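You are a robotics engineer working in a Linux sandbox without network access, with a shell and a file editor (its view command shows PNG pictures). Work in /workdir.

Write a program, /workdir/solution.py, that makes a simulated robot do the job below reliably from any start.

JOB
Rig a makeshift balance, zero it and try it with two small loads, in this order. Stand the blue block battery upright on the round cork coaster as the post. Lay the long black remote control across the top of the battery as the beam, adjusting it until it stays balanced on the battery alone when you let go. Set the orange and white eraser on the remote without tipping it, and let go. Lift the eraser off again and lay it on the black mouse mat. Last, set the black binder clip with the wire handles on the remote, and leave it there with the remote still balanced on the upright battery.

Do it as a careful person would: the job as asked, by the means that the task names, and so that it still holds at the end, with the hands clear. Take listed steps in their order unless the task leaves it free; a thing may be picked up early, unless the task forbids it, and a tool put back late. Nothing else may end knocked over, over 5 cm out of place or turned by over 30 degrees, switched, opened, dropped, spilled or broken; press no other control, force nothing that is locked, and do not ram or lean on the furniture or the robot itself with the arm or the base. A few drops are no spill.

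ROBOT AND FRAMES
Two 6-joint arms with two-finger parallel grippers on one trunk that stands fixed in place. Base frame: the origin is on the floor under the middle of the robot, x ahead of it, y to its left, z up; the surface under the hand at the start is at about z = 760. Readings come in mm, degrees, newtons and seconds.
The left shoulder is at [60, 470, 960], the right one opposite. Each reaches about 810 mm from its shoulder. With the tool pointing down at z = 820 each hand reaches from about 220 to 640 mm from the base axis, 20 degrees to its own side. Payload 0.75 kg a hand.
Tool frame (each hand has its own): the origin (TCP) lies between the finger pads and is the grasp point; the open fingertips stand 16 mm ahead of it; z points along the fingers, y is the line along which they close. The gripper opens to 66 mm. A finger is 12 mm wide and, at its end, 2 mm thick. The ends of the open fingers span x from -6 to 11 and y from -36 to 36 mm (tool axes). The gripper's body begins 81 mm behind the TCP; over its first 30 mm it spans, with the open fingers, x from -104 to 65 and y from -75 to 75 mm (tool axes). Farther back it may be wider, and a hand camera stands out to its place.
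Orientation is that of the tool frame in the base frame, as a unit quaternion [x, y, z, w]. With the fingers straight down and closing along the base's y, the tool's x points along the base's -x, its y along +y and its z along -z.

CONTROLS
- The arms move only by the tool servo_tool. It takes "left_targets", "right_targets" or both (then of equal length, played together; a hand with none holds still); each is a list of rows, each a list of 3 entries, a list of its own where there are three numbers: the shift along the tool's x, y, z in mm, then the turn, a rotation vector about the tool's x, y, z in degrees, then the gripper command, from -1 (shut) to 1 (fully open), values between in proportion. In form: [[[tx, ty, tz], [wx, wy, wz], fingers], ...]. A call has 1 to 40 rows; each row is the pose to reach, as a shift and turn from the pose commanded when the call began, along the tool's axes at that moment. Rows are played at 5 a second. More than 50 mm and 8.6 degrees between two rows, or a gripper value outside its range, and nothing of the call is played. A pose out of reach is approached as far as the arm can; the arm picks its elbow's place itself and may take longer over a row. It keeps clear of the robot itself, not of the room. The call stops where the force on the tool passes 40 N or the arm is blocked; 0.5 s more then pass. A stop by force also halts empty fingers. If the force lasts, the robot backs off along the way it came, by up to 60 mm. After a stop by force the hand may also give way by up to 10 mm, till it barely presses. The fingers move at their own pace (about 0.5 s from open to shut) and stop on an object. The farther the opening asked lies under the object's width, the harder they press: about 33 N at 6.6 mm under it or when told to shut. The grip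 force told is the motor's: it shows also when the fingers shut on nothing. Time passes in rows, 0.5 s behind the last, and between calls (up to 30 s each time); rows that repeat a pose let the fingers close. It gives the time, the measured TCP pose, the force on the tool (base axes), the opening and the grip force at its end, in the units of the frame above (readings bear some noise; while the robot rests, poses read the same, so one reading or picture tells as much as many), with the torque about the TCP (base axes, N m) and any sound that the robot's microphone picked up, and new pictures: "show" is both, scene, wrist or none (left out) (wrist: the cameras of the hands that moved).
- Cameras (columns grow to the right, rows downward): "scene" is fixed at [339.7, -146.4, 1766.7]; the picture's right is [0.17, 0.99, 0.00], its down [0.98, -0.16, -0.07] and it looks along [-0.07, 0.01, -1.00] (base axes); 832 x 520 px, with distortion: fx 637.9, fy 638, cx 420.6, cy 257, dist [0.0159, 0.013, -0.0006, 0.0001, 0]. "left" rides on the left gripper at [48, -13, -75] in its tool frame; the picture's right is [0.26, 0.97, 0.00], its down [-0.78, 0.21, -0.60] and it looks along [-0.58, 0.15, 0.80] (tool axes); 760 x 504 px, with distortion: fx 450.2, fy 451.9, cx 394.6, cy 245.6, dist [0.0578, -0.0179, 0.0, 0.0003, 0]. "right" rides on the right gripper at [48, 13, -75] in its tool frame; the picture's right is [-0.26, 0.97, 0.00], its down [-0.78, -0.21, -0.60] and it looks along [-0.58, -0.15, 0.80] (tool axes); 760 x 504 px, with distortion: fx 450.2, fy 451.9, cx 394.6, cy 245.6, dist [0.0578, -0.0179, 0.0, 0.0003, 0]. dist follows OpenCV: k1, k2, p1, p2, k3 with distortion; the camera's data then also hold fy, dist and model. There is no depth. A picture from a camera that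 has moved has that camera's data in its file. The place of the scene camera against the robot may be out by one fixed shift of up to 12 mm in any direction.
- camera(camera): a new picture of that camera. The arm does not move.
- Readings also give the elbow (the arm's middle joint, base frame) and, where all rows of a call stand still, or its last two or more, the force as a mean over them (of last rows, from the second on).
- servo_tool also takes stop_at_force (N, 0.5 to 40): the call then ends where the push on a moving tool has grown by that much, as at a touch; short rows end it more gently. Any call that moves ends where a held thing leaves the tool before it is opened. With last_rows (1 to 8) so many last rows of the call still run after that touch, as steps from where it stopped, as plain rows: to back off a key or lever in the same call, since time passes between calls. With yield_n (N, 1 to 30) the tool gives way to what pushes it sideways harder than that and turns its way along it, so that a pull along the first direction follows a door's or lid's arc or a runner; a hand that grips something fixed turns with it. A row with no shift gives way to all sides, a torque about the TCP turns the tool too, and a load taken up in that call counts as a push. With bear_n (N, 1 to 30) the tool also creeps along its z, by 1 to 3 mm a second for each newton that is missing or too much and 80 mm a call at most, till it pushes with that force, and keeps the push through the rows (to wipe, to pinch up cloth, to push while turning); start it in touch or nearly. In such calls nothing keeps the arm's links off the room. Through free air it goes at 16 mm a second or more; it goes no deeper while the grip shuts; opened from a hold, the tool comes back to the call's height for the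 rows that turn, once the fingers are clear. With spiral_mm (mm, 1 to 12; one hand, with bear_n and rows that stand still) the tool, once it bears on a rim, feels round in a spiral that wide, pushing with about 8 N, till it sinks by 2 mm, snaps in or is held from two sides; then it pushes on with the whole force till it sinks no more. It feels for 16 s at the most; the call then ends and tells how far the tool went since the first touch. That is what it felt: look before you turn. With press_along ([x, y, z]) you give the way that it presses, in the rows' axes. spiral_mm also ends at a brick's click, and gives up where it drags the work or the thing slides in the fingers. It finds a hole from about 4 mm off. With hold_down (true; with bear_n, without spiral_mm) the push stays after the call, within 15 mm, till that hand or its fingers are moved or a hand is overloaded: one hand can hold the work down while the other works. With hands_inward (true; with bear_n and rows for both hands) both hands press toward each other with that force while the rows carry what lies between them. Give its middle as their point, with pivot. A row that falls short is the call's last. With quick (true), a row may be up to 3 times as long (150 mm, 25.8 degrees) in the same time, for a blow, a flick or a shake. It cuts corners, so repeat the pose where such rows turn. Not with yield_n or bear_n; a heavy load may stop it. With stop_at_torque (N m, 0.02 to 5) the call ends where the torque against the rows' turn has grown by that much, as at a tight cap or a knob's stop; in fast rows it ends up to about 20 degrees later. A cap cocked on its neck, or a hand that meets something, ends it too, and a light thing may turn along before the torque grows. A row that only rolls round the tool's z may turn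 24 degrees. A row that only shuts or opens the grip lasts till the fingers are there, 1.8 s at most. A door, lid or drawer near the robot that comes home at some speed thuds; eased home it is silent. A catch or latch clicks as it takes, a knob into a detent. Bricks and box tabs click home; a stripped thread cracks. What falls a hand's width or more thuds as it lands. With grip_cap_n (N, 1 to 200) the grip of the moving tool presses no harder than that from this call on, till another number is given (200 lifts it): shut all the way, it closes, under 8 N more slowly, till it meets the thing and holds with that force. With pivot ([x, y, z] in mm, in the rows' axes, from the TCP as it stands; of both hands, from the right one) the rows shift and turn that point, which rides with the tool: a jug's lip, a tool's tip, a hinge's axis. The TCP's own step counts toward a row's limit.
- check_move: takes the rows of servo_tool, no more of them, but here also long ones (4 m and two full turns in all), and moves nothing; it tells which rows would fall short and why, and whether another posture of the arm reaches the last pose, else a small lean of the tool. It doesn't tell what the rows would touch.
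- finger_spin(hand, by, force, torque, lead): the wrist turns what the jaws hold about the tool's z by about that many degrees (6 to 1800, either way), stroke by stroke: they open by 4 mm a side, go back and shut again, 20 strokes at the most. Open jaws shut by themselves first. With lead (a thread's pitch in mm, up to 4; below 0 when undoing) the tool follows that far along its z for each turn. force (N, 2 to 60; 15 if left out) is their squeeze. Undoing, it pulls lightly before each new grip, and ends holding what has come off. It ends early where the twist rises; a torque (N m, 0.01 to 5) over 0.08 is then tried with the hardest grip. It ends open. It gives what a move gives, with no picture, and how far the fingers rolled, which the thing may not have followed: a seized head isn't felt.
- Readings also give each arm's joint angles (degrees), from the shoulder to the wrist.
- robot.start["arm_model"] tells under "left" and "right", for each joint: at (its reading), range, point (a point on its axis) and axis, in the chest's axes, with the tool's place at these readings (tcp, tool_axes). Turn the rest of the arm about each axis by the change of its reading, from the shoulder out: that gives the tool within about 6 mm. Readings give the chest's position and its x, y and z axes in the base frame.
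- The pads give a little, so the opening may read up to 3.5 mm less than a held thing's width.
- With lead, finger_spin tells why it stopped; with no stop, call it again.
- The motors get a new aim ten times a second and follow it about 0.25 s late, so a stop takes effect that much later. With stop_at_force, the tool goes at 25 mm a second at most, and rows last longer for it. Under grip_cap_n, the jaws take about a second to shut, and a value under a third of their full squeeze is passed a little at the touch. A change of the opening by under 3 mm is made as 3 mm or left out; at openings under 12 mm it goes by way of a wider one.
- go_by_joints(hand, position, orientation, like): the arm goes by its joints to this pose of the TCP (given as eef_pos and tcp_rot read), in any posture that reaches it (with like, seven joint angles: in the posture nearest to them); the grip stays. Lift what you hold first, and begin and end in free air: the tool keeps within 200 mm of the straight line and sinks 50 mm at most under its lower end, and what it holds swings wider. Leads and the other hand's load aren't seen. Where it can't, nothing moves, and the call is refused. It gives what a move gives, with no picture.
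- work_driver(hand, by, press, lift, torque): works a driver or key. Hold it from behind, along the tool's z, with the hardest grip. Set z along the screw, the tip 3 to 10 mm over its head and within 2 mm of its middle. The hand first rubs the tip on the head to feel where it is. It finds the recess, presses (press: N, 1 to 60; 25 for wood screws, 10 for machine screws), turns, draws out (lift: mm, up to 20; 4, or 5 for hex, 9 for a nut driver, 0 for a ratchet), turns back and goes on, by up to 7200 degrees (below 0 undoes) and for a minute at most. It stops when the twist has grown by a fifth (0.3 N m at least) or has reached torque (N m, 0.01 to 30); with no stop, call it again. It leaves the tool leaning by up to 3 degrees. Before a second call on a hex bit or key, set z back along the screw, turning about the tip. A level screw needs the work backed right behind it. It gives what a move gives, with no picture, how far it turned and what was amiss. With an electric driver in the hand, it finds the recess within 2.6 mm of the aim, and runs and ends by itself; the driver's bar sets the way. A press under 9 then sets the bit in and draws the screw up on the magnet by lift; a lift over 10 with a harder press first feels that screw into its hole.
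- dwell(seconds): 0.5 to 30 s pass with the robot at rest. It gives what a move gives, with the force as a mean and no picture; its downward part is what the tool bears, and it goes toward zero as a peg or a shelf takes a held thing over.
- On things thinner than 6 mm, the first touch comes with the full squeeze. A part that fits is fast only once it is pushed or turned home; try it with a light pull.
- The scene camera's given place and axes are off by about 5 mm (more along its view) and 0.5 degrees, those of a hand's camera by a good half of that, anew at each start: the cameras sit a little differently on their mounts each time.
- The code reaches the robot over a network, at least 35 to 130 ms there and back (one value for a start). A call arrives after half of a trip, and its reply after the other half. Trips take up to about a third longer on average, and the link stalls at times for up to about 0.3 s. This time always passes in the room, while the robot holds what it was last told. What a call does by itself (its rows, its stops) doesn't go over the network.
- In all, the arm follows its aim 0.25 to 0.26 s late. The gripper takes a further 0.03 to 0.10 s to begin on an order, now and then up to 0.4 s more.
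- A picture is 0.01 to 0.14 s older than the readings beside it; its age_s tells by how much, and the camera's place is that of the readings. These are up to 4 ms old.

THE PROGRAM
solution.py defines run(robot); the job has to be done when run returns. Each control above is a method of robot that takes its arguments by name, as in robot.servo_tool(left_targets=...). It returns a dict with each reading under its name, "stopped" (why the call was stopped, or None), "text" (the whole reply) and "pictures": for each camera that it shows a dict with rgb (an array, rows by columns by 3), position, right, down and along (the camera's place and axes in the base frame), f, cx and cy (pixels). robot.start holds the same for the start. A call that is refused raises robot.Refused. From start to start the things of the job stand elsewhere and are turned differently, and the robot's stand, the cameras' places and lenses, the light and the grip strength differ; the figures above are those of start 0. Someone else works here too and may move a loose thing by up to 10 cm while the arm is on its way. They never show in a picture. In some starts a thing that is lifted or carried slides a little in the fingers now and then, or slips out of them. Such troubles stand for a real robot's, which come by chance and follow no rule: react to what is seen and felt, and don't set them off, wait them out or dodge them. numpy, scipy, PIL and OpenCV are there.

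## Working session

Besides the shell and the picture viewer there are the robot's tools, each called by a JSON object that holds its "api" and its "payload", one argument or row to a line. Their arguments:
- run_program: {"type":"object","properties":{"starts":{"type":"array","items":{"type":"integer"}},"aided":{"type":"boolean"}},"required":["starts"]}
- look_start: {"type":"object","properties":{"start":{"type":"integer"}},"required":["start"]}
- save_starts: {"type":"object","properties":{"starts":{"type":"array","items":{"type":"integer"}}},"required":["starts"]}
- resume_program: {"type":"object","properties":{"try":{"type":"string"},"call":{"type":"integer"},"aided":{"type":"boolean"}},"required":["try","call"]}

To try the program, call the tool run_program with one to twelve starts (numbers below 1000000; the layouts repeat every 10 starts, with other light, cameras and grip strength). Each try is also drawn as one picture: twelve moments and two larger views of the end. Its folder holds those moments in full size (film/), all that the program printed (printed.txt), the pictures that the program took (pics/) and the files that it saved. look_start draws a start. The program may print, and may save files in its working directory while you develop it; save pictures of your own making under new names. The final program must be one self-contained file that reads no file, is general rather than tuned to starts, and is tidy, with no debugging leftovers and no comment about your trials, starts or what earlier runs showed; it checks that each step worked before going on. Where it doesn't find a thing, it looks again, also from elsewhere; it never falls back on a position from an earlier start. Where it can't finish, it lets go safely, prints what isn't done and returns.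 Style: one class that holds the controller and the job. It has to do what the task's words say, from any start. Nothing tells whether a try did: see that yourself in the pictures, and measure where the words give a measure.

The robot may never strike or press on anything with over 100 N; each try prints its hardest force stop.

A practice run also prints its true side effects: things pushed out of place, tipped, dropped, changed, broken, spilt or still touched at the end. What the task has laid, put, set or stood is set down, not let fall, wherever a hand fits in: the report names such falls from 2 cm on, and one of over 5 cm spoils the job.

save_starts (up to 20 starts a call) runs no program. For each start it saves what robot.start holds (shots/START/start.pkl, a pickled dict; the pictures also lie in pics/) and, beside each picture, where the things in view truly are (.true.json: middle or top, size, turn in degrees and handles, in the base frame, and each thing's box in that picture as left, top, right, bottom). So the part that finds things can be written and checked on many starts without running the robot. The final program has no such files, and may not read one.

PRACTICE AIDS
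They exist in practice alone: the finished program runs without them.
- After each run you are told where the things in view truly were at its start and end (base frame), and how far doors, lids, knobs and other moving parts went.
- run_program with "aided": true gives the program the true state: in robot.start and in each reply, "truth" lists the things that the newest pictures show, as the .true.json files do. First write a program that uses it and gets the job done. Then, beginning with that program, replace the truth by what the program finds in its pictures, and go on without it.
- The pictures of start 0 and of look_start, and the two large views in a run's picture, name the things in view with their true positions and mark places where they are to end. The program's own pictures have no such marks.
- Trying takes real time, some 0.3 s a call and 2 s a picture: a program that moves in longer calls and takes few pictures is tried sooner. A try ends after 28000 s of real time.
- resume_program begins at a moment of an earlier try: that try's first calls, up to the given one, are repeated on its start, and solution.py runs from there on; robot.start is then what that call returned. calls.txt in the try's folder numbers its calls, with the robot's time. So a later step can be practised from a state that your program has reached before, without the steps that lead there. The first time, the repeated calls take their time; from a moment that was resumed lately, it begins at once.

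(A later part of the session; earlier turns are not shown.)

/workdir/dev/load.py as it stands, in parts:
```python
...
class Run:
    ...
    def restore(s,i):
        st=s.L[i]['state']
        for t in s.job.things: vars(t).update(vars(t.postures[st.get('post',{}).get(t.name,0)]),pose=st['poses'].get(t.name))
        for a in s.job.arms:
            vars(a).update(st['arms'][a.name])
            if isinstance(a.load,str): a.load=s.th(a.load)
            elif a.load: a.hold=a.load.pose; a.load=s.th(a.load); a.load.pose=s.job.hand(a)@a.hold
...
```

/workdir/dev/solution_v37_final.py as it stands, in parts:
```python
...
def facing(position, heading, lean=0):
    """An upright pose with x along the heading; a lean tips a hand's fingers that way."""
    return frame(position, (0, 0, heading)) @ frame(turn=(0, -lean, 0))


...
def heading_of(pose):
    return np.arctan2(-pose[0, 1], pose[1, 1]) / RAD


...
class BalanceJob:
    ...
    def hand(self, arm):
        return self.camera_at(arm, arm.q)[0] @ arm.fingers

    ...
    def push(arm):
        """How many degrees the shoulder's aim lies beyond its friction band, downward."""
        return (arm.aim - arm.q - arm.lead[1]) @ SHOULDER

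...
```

View /workdir/pics/m247.png

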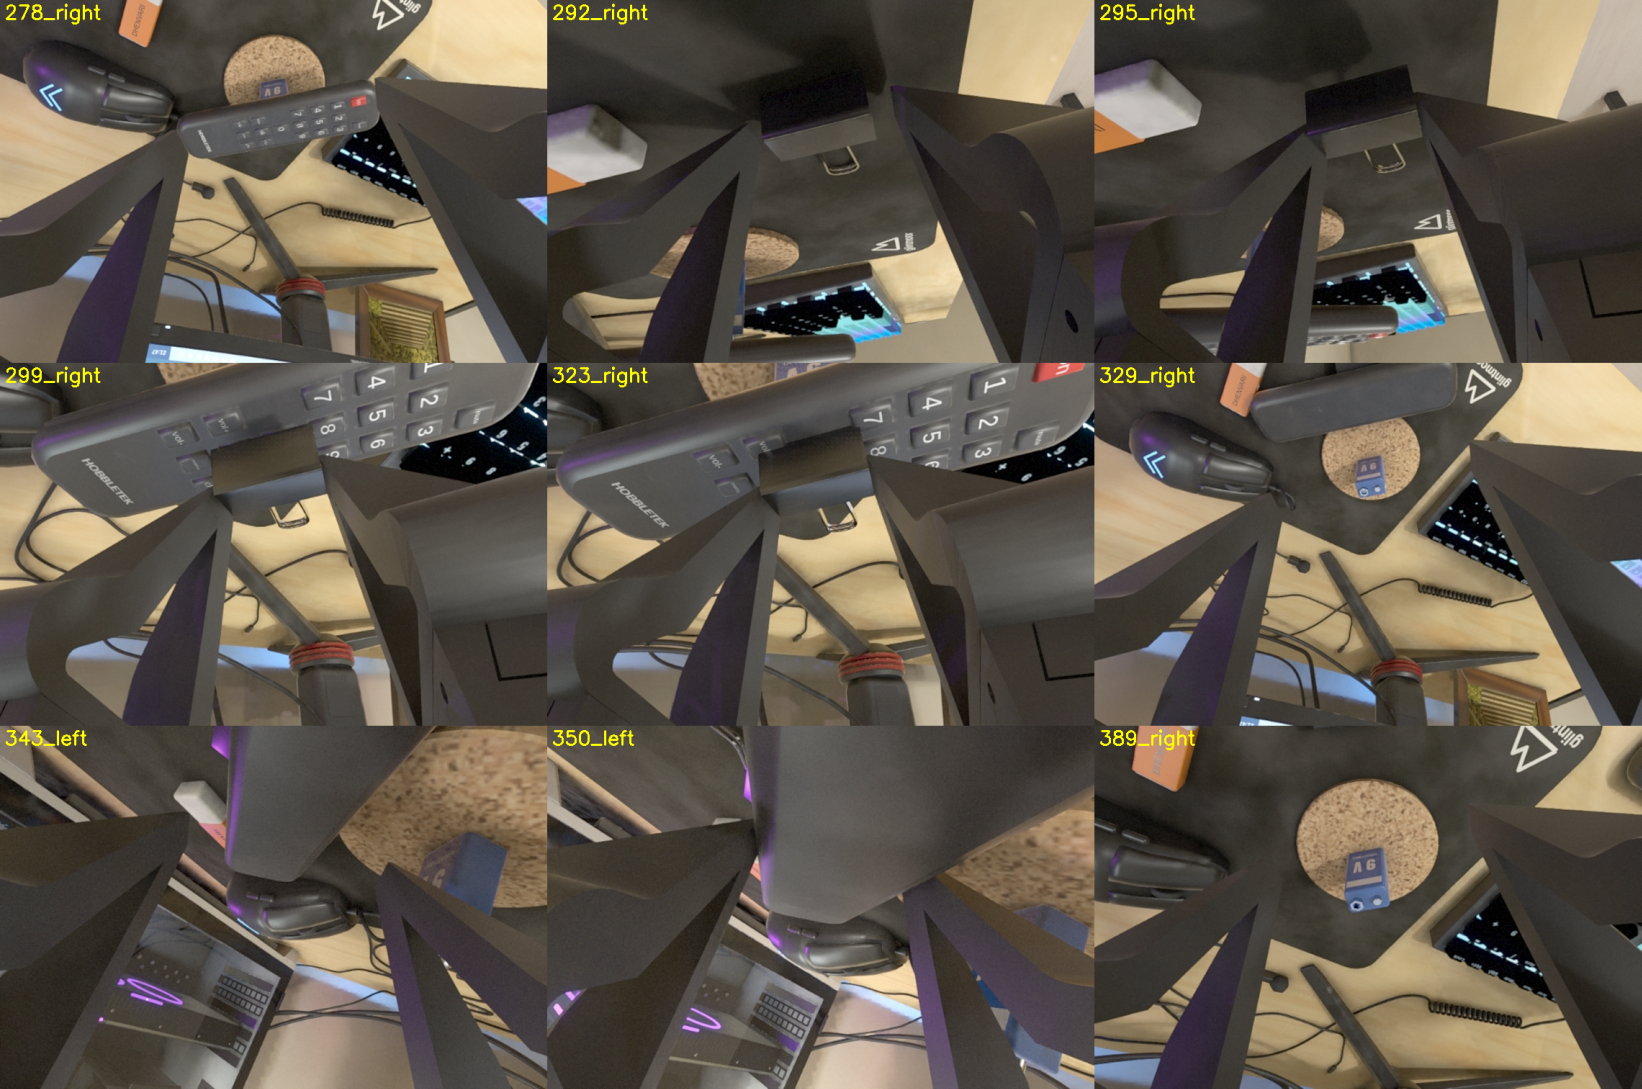

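```bash
cd /workdir && python3 - <<'E'
import glob,os
d='runs/045_start247'
cams=[int(l.split()[0]) for l in open(d+'/calls.txt') if 'camera' in l]
pics=[os.path.basename(f)[:-4] for f in sorted(glob.glob(d+'/pics/*.png'),key=lambda f:int(os.path.basename(f).split('_')[0]))][3:]
print(len(cams),len(pics)); print([(p,c) for p,c in zip(pics,cams) if 150<int(p.split('_')[0])<400])
E
cat > solution.py <<'E'
def run(robot):
    for t in robot.camera(camera='right').get('truth') or []:
        if t['name'] in ('block battery', 'remote control', 'binder clip', 'eraser'):
            print(t['name'], t['centre'], t['yaw'], t['tilt'])
E
sed -n '262,296p' runs/045_start247/calls.txt | awk '{printf "%s:%s%s ", $1,$2,($4=="camera"?"c":"")}'
```

```text
118 118
[('156_left', 127), ('157_right', 128), ('172_left', 142), ('173_right', 143), ('181_right', 150), ('185_right', 153), ('188_right', 156), ('192_right', 159), ('197_right', 164), ('200_right', 167), ('204_right', 170), ('218_right', 184), ('224_right', 189), ('226_right', 191), ('230_right', 194), ('233_right', 197), ('236_right', 200), ('244_right', 207), ('247_right', 210), ('253_right', 215), ('272_right', 234), ('278_right', 239), ('280_right', 241), ('283_right', 244), ('288_right', 248), ('292_right', 252), ('295_right', 255), ('299_right', 258), ('323_right', 282), ('329_right', 287), ('331_right', 289), ('335_right', 292), ('339_left', 296), ('343_left', 299), ('347_left', 303), ('350_left', 306), ('389_right', 343), ('393_right', 347), ('396_scene', 350), ('399_right', 353)]
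262:551.5 263:553.1 264:554.6 265:555.4 266:556.1 267:556.9 268:557.6 269:558.3 270:559.1 271:559.8 272:561.1 273:561.8 274:562.6 275:563.3 276:564.1 277:564.8 278:565.5 279:566.3 280:567.0 281:568.0 282:568.0c 283:570.4 284:573.4 285:575.3 286:578.8 287:578.9c 288:601.0 289:601.0c 290:620.8 291:622.3 292:622.4c 293:624.0 294:630.9 295:637.0 296:637.0c 
```

{"api": "resume_program", "payload": {
  "try": "045_start247",
  "call": 282,
  "aided": true
}}

```text
start 247: the program ran to its end; ended at 568 s after 1 calls; force stops 0; side effects: binder clip is still touched; picture: runs/046_start247/film.png
truly, at the start (base frame, mm): block battery middle [460.0, -130.0, 787.0], turned -90.0 degrees; coaster middle [480.0, -10.0, 766.0], turned -90.0 degrees; remote control middle [330.0, 177.0, 769.0], turned 5.0 degrees; eraser middle [380.0, 0.0, 769.0], turned -90.0 degrees; mouse mat middle [471.0, -93.0, 761.0], turned -91.0 degrees; binder clip middle [380.0, -110.0, 771.0], turned 0.0 degrees; number pad dot key middle [410.0, 116.0, 785.0], slid to -0.0 (shut 0.0, open 4.0); number pad enter key middle [420.0, 97.0, 786.0], slid to -0.0 (shut 0.0, open 4.0); number pad zero key middle [410.0, 145.0, 785.0], slid to -0.0 (shut 0.0, open 4.0); computer glass door middle [599.0, -281.0, 996.0], turned to 0.0 degrees (shut 0.0, open 48.0); number pad three key middle [429.0, 116.0, 786.0], slid to -0.0 (shut 0.0, open 4.0); number pad two key middle [429.0, 135.0, 786.0], slid to -0.0 (shut 0.0, open 4.0); right key middle [409.0, 178.0, 785.0], slid to -0.0 (shut 0.0, open 4.0); number pad one key middle [429.0, 154.0, 786.0], slid to -0.0 (shut 0.0, open 4.0); number pad six key middle [448.0, 116.0, 787.0], slid to -0.0 (shut 0.0, open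 4.0); number pad plus key middle [458.0, 97.0, 788.0], slid to -0.0 (shut 0.0, open 4.0)
truly, at the end (base frame, mm): block battery middle [481.0, -10.0, 793.0], turned -47.0 degrees; coaster middle [480.0, -10.0, 766.0], turned -90.0 degrees; remote control middle [477.0, -11.0, 826.0], turned 43.0 degrees; eraser middle [472.0, -138.0, 769.0], turned -180.0 degrees; mouse mat middle [472.0, -93.0, 761.0], turned -91.0 degrees; binder clip middle [488.0, -1.0, 841.0], turned -47.0 degrees; number pad minus key middle [486.0, 98.0, 790.0], slid to -0.0 (shut 0.0, open 4.0); number pad plus key middle [458.0, 97.0, 788.0], slid to -0.0 (shut 0.0, open 4.0); lock key middle [510.0, 98.0, 791.0], slid to -0.0 (shut 0.0, open 4.0); number pad enter key middle [420.0, 97.0, 786.0], slid to -0.0 (shut 0.0, open 4.0); number pad star key middle [486.0, 117.0, 790.0], slid to -0.0 (shut 0.0, open 4.0); number pad nine key middle [467.0, 117.0, 788.0], slid to -0.0 (shut 0.0, open 4.0); volume up key middle [510.0, 117.0, 791.0], slid to -0.0 (shut 0.0, open 4.0); left mouse button middle [552.0, -119.0, 789.0], slid to -0.0 (shut 0.0, open 1.0); number pad six key middle [448.0, 116.0, 787.0], slid to -0.0 (shut 0.0, open 4.0); number pad three key middle [429.0, 116.0, 786.0], slid to -0.0 (shut 0.0, open 4.0)
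truly, parts that move: number pad dot key slides from 0 (shut) to 4 (open) mm: -0 at the start, -0 to -0 on the way, -0 at the end; number pad enter key slides from 0 (shut) to 4 (open) mm: -0 at the start, -0 to -0 on the way, -0 at the end; number pad zero key slides from 0 (shut) to 4 (open) mm: -0 at the start, -0 to -0 on the way, -0 at the end; computer glass door turns from 0 (shut) to 48 (open) degrees: 0 at the start, 0 to 0 on the way, 0 at the end; number pad three key slides from 0 (shut) to 4 (open) mm: -0 at the start, -0 to -0 on the way, -0 at the end; number pad two key slides from 0 (shut) to 4 (open) mm: -0 at the start, -0 to -0 on the way, -0 at the end; right key slides from 0 (shut) to 4 (open) mm: -0 at the start, -0 to -0 on the way, -0 at the end; number pad one key slides from 0 (shut) to 4 (open) mm: -0 at the start, -0 to -0 on the way, -0 at the end
block battery [481.0, -10.0, 793.0] -47.0 0
remote control [477.0, -11.0, 826.0] 43.0 0
eraser [472.0, -138.0, 769.0] -180.0 0
binder clip [488.0, -1.0, 841.0] -47.0 5
```

{"api": "resume_program", "payload": {
  "try": "045_start247",
  "call": 239,
  "aided": true
}}

```text
start 247: the program ran to its end; ended at 493 s after 1 calls; force stops 0; side effects: none; picture: runs/047_start247/film.png
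truly, at the start (base frame, mm): block battery middle [460.0, -130.0, 787.0], turned -90.0 degrees; coaster middle [480.0, -10.0, 766.0], turned -90.0 degrees; remote control middle [330.0, 177.0, 769.0], turned 5.0 degrees; eraser middle [380.0, 0.0, 769.0], turned -90.0 degrees; mouse mat middle [471.0, -93.0, 761.0], turned -91.0 degrees; binder clip middle [380.0, -110.0, 771.0], turned 0.0 degrees; number pad dot key middle [410.0, 116.0, 785.0], slid to -0.0 (shut 0.0, open 4.0); number pad enter key middle [420.0, 97.0, 786.0], slid to -0.0 (shut 0.0, open 4.0); number pad zero key middle [410.0, 145.0, 785.0], slid to -0.0 (shut 0.0, open 4.0); computer glass door middle [599.0, -281.0, 996.0], turned to 0.0 degrees (shut 0.0, open 48.0); number pad three key middle [429.0, 116.0, 786.0], slid to -0.0 (shut 0.0, open 4.0); number pad two key middle [429.0, 135.0, 786.0], slid to -0.0 (shut 0.0, open 4.0); right key middle [409.0, 178.0, 785.0], slid to -0.0 (shut 0.0, open 4.0); number pad one key middle [429.0, 154.0, 786.0], slid to -0.0 (shut 0.0, open 4.0); number pad six key middle [448.0, 116.0, 787.0], slid to -0.0 (shut 0.0, open 4.0); number pad plus key middle [458.0, 97.0, 788.0], slid to -0.0 (shut 0.0, open 4.0)
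truly, at the end (base frame, mm): block battery middle [480.0, -10.0, 793.0], turned -47.0 degrees; coaster middle [480.0, -10.0, 766.0], turned -90.0 degrees; remote control middle [479.0, -9.0, 826.0], turned 44.0 degrees; eraser middle [472.0, -138.0, 769.0], turned -180.0 degrees; mouse mat middle [472.0, -93.0, 761.0], turned -91.0 degrees; binder clip middle [380.0, -110.0, 771.0], turned 0.0 degrees; left mouse button middle [552.0, -119.0, 789.0], slid to -0.0 (shut 0.0, open 1.0); forward thumb button middle [538.0, -141.0, 784.0], slid to -0.0 (shut 0.0, open 1.0); number pad enter key middle [420.0, 97.0, 786.0], slid to -0.0 (shut 0.0, open 4.0); second alt key middle [408.0, 314.0, 785.0], slid to -0.0 (shut 0.0, open 4.0); fn key middle [408.0, 290.0, 785.0], slid to -0.0 (shut 0.0, open 4.0); back thumb button middle [539.0, -157.0, 784.0], slid to -0.0 (shut 0.0, open 1.0); number pad plus key middle [458.0, 97.0, 788.0], slid to -0.0 (shut 0.0, open 4.0); menu key middle [409.0, 266.0, 785.0], slid to -0.0 (shut 0.0, open 4.0); scroll wheel middle [567.0, -118.0, 786.0], turned to -0.0 degrees (shut 0.0, open 360.0); second ctrl key middle [409.0, 242.0, 785.0], slid to -0.0 (shut 0.0, open 4.0)
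truly, parts that move: number pad dot key slides from 0 (shut) to 4 (open) mm: -0 at the start, -0 to -0 on the way, -0 at the end; number pad enter key slides from 0 (shut) to 4 (open) mm: -0 at the start, -0 to -0 on the way, -0 at the end; number pad zero key slides from 0 (shut) to 4 (open) mm: -0 at the start, -0 to -0 on the way, -0 at the end; computer glass door turns from 0 (shut) to 48 (open) degrees: 0 at the start, 0 to 0 on the way, 0 at the end; number pad three key slides from 0 (shut) to 4 (open) mm: -0 at the start, -0 to -0 on the way, -0 at the end; number pad two key slides from 0 (shut) to 4 (open) mm: -0 at the start, -0 to -0 on the way, -0 at the end; right key slides from 0 (shut) to 4 (open) mm: -0 at the start, -0 to -0 on the way, -0 at the end; number pad one key slides from 0 (shut) to 4 (open) mm: -0 at the start, -0 to -0 on the way, -0 at the end
block battery [480.0, -10.0, 793.0] -47.0 0
remote control [479.0, -9.0, 826.0] 44.0 0
eraser [472.0, -138.0, 769.0] -180.0 0
binder clip [380.0, -110.0, 771.0] 0.0 0
```

```bash
cd /workdir && cp solution.py dev/probe.py && cp dev/solution_v37_final.py solution.py
```

```text
(no output)
```

```bash
cd /workdir && cmp solution.py dev/solution_v37_final.py && cat > dev/t_drag.py <<'E'
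exec(open('/workdir/dev/load.py').read())
rows=[]
for d in sorted(glob.glob('/workdir/runs/0[34][0-9]_start*')):
    name=os.path.basename(d)
    if name[:3] not in ('030','033','034','035','041','043','044') or not os.path.exists(d+'/log.pkl'): continue
    R=Run(name); j=R.job
    for m in re.finditer(r'^ *(\d+) +\d+ touch (\d+) steps',R.trace,re.M):
        k,n=int(m.group(1)),int(m.group(2)); R.restore(k); a=j.right
        if 'right_targets' not in R.L[k]['kw'] or a.load not in (j.clip,j.eraser) or j.hand(a)[2,3]<825: continue
        what=a.load.name[:4]; H=[]; P=[]
        for i in range(k-n,k+1):
            R.restore(min(i+1,len(R.L)-1)); H.append(j.hand(a)); P.append(j.push(a))
        ax=facing((0,0,0),heading_of(H[0]))[:3,:3]; X=np.array([(h-H[0])[:3,3]@ax for h in H])
        R.restore(k); b0=j.remote.pose; R.restore(min(k+2,len(R.L)-1)); b1=j.remote.pose
        db=(b1-b0)[:3,3]@ax
        c=np.argmax(X[:,2]<X[:,2].min()+.6)
        rows.append((db[0],name,what,n,c,X[c,0],X[-1,0]-X[c,0],X[-1,2],max(P),X,P))
rows.sort(key=lambda r:r[0]); A=np.array([(r[0],r[3],r[6],r[8]) for r in rows]); print(len(rows),'beam shift pct',np.percentile(A[:,0],[0,2,10,50,90,100]),'steps',np.percentile(A[:,1],[0,10,50,90,100]),'hand slide',np.percentile(A[:,2],[0,10,50,90,100]))
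for r in rows[:6]+rows[-2:]: print('%.1f %s %s steps %d contact at %d, ahead there %.1f, slide after %.1f, sunk %.1f, push %.2f'%r[:9])
np.set_printoptions(precision=1)
for r in rows[:3]: print(r[1],'\n x',r[9][:,0],'\n z',r[9][:,2],'\n p',np.array(r[10]))
E
python3 dev/t_drag.py
```

```text
93 beam shift pct [-1.77 -0.88 -0.39  0.19  0.72  1.75] steps [  7.00  10.00  13.00  16.00  19.00] hand slide [-1.93 -0.47  0.33  0.83  1.33]
-1.8 035_start219 bind steps 12 contact at 7, ahead there 1.6, slide after 0.3, sunk -2.2, push 0.21
-1.4 035_start214 bind steps 12 contact at 8, ahead there 1.4, slide after -1.9, sunk -3.2, push 0.36
-0.8 030_start178 eras steps 13 contact at 8, ahead there -1.2, slide after 0.4, sunk -4.0, push 0.43
-0.7 041_start226 eras steps 13 contact at 8, ahead there -0.4, slide after -0.1, sunk -4.5, push 0.54
-0.7 030_start179 bind steps 12 contact at 7, ahead there -1.1, slide after -0.1, sunk -4.1, push 0.27
-0.6 041_start220 bind steps 11 contact at 6, ahead there -0.6, slide after 0.4, sunk -2.8, push 0.51
1.1 043_start227 eras steps 16 contact at 11, ahead there -1.2, slide after 1.1, sunk -6.2, push 0.44
1.8 035_start210 eras steps 15 contact at 10, ahead there -2.2, slide after 1.0, sunk -5.9, push 0.60
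035_start219 
 x [ 0.0  0.6  0.7  1.0  1.4  1.8  1.8  1.6  1.5  1.5  1.5  1.9  1.9] 
 z [ 0.0  1.6  0.4  0.3  0.2 -0.7 -1.2 -1.8 -2.3 -2.3 -2.2 -2.2 -2.2] 
 p [-1.2 -0.1 -0.2 -0.1  0.0 -0.0 -0.1  0.1  0.2  0.1  0.0  0.1 -0.8]
035_start214 
 x [ 0.0  0.0  0.2  0.3  1.6  1.7  2.0  1.4  1.4  1.3 -0.0  0.5 -0.5] 
 z [ 0.0  1.4  1.6  1.6  1.4  1.1 -0.0 -2.6 -2.8 -3.3 -3.2 -3.3 -3.2] 
 p [-1.1 -0.2 -0.1 -0.0 -0.0  0.1  0.2  0.0  0.2  0.2  0.3  0.4 -0.6]
030_start178 
 x [ 0.0  0.1 -0.1  0.2  0.6  0.2  0.1 -0.7 -1.2 -1.2 -1.1 -0.8 -0.5 -0.8] 
 z [ 0.0 -0.0 -0.2 -0.3 -0.4 -1.8 -2.3 -4.0 -5.8 -5.8 -5.8 -5.8 -5.8 -4.0] 
 p [-1.1 -0.2 -0.1  0.0  0.1  0.2  0.3  0.2  0.1  0.2  0.3  0.4  0.4 -0.5]
```

```bash
cd /workdir && cmp solution.py dev/solution_v37_final.py && echo same && wc -l solution.py && python3 -m py_compile solution.py && echo compiled && grep -n -i -E "open\(|pickle|truth|imwrite|\.save|start [0-9]|trial|TODO|debug" solution.py | head -20; ls -la pics/proofA.png pics/proofB.png
```

```text
same
1370 solution.py
compiled
-rw-r--r-- 1 agent agent 1329855 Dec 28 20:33 pics/proofA.png
-rw-r--r-- 1 agent agent 1296339 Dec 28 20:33 pics/proofB.png
```

View /workdir/pics/proofA.png

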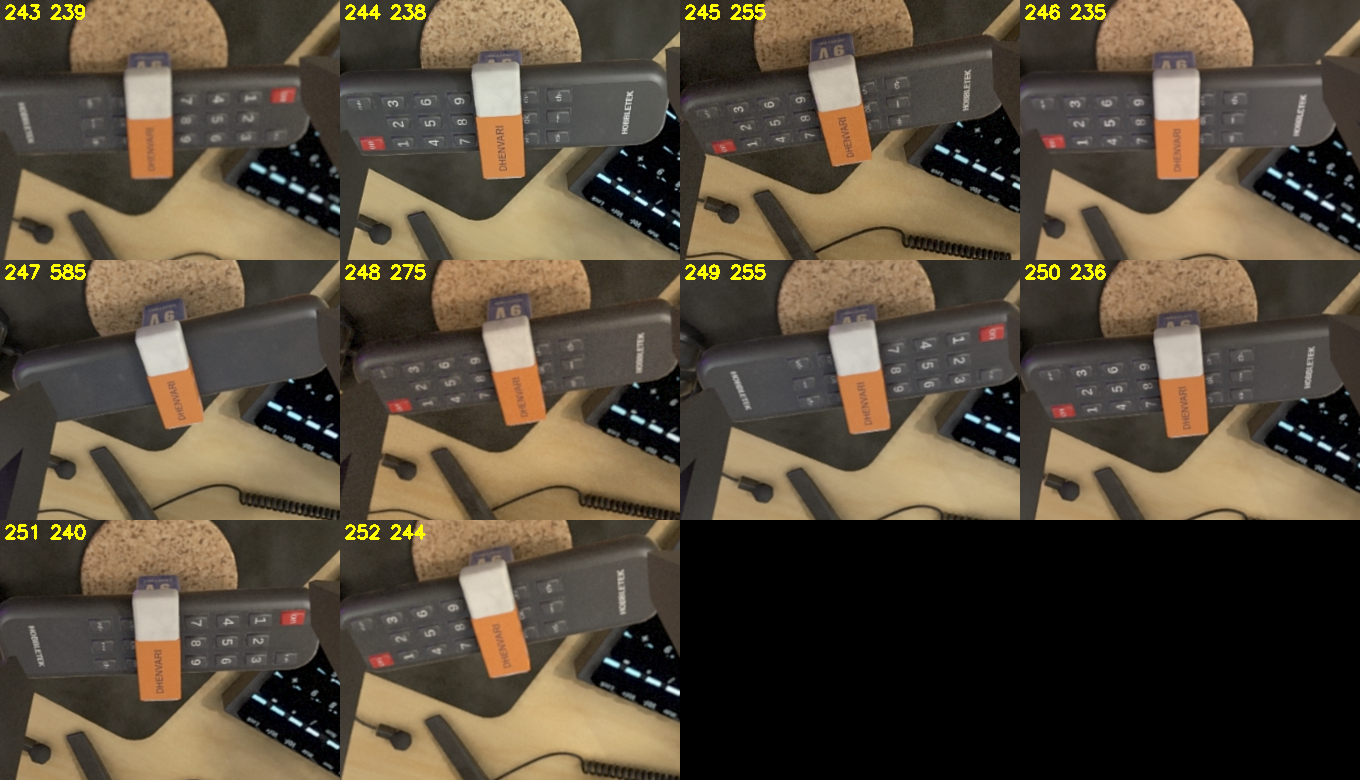

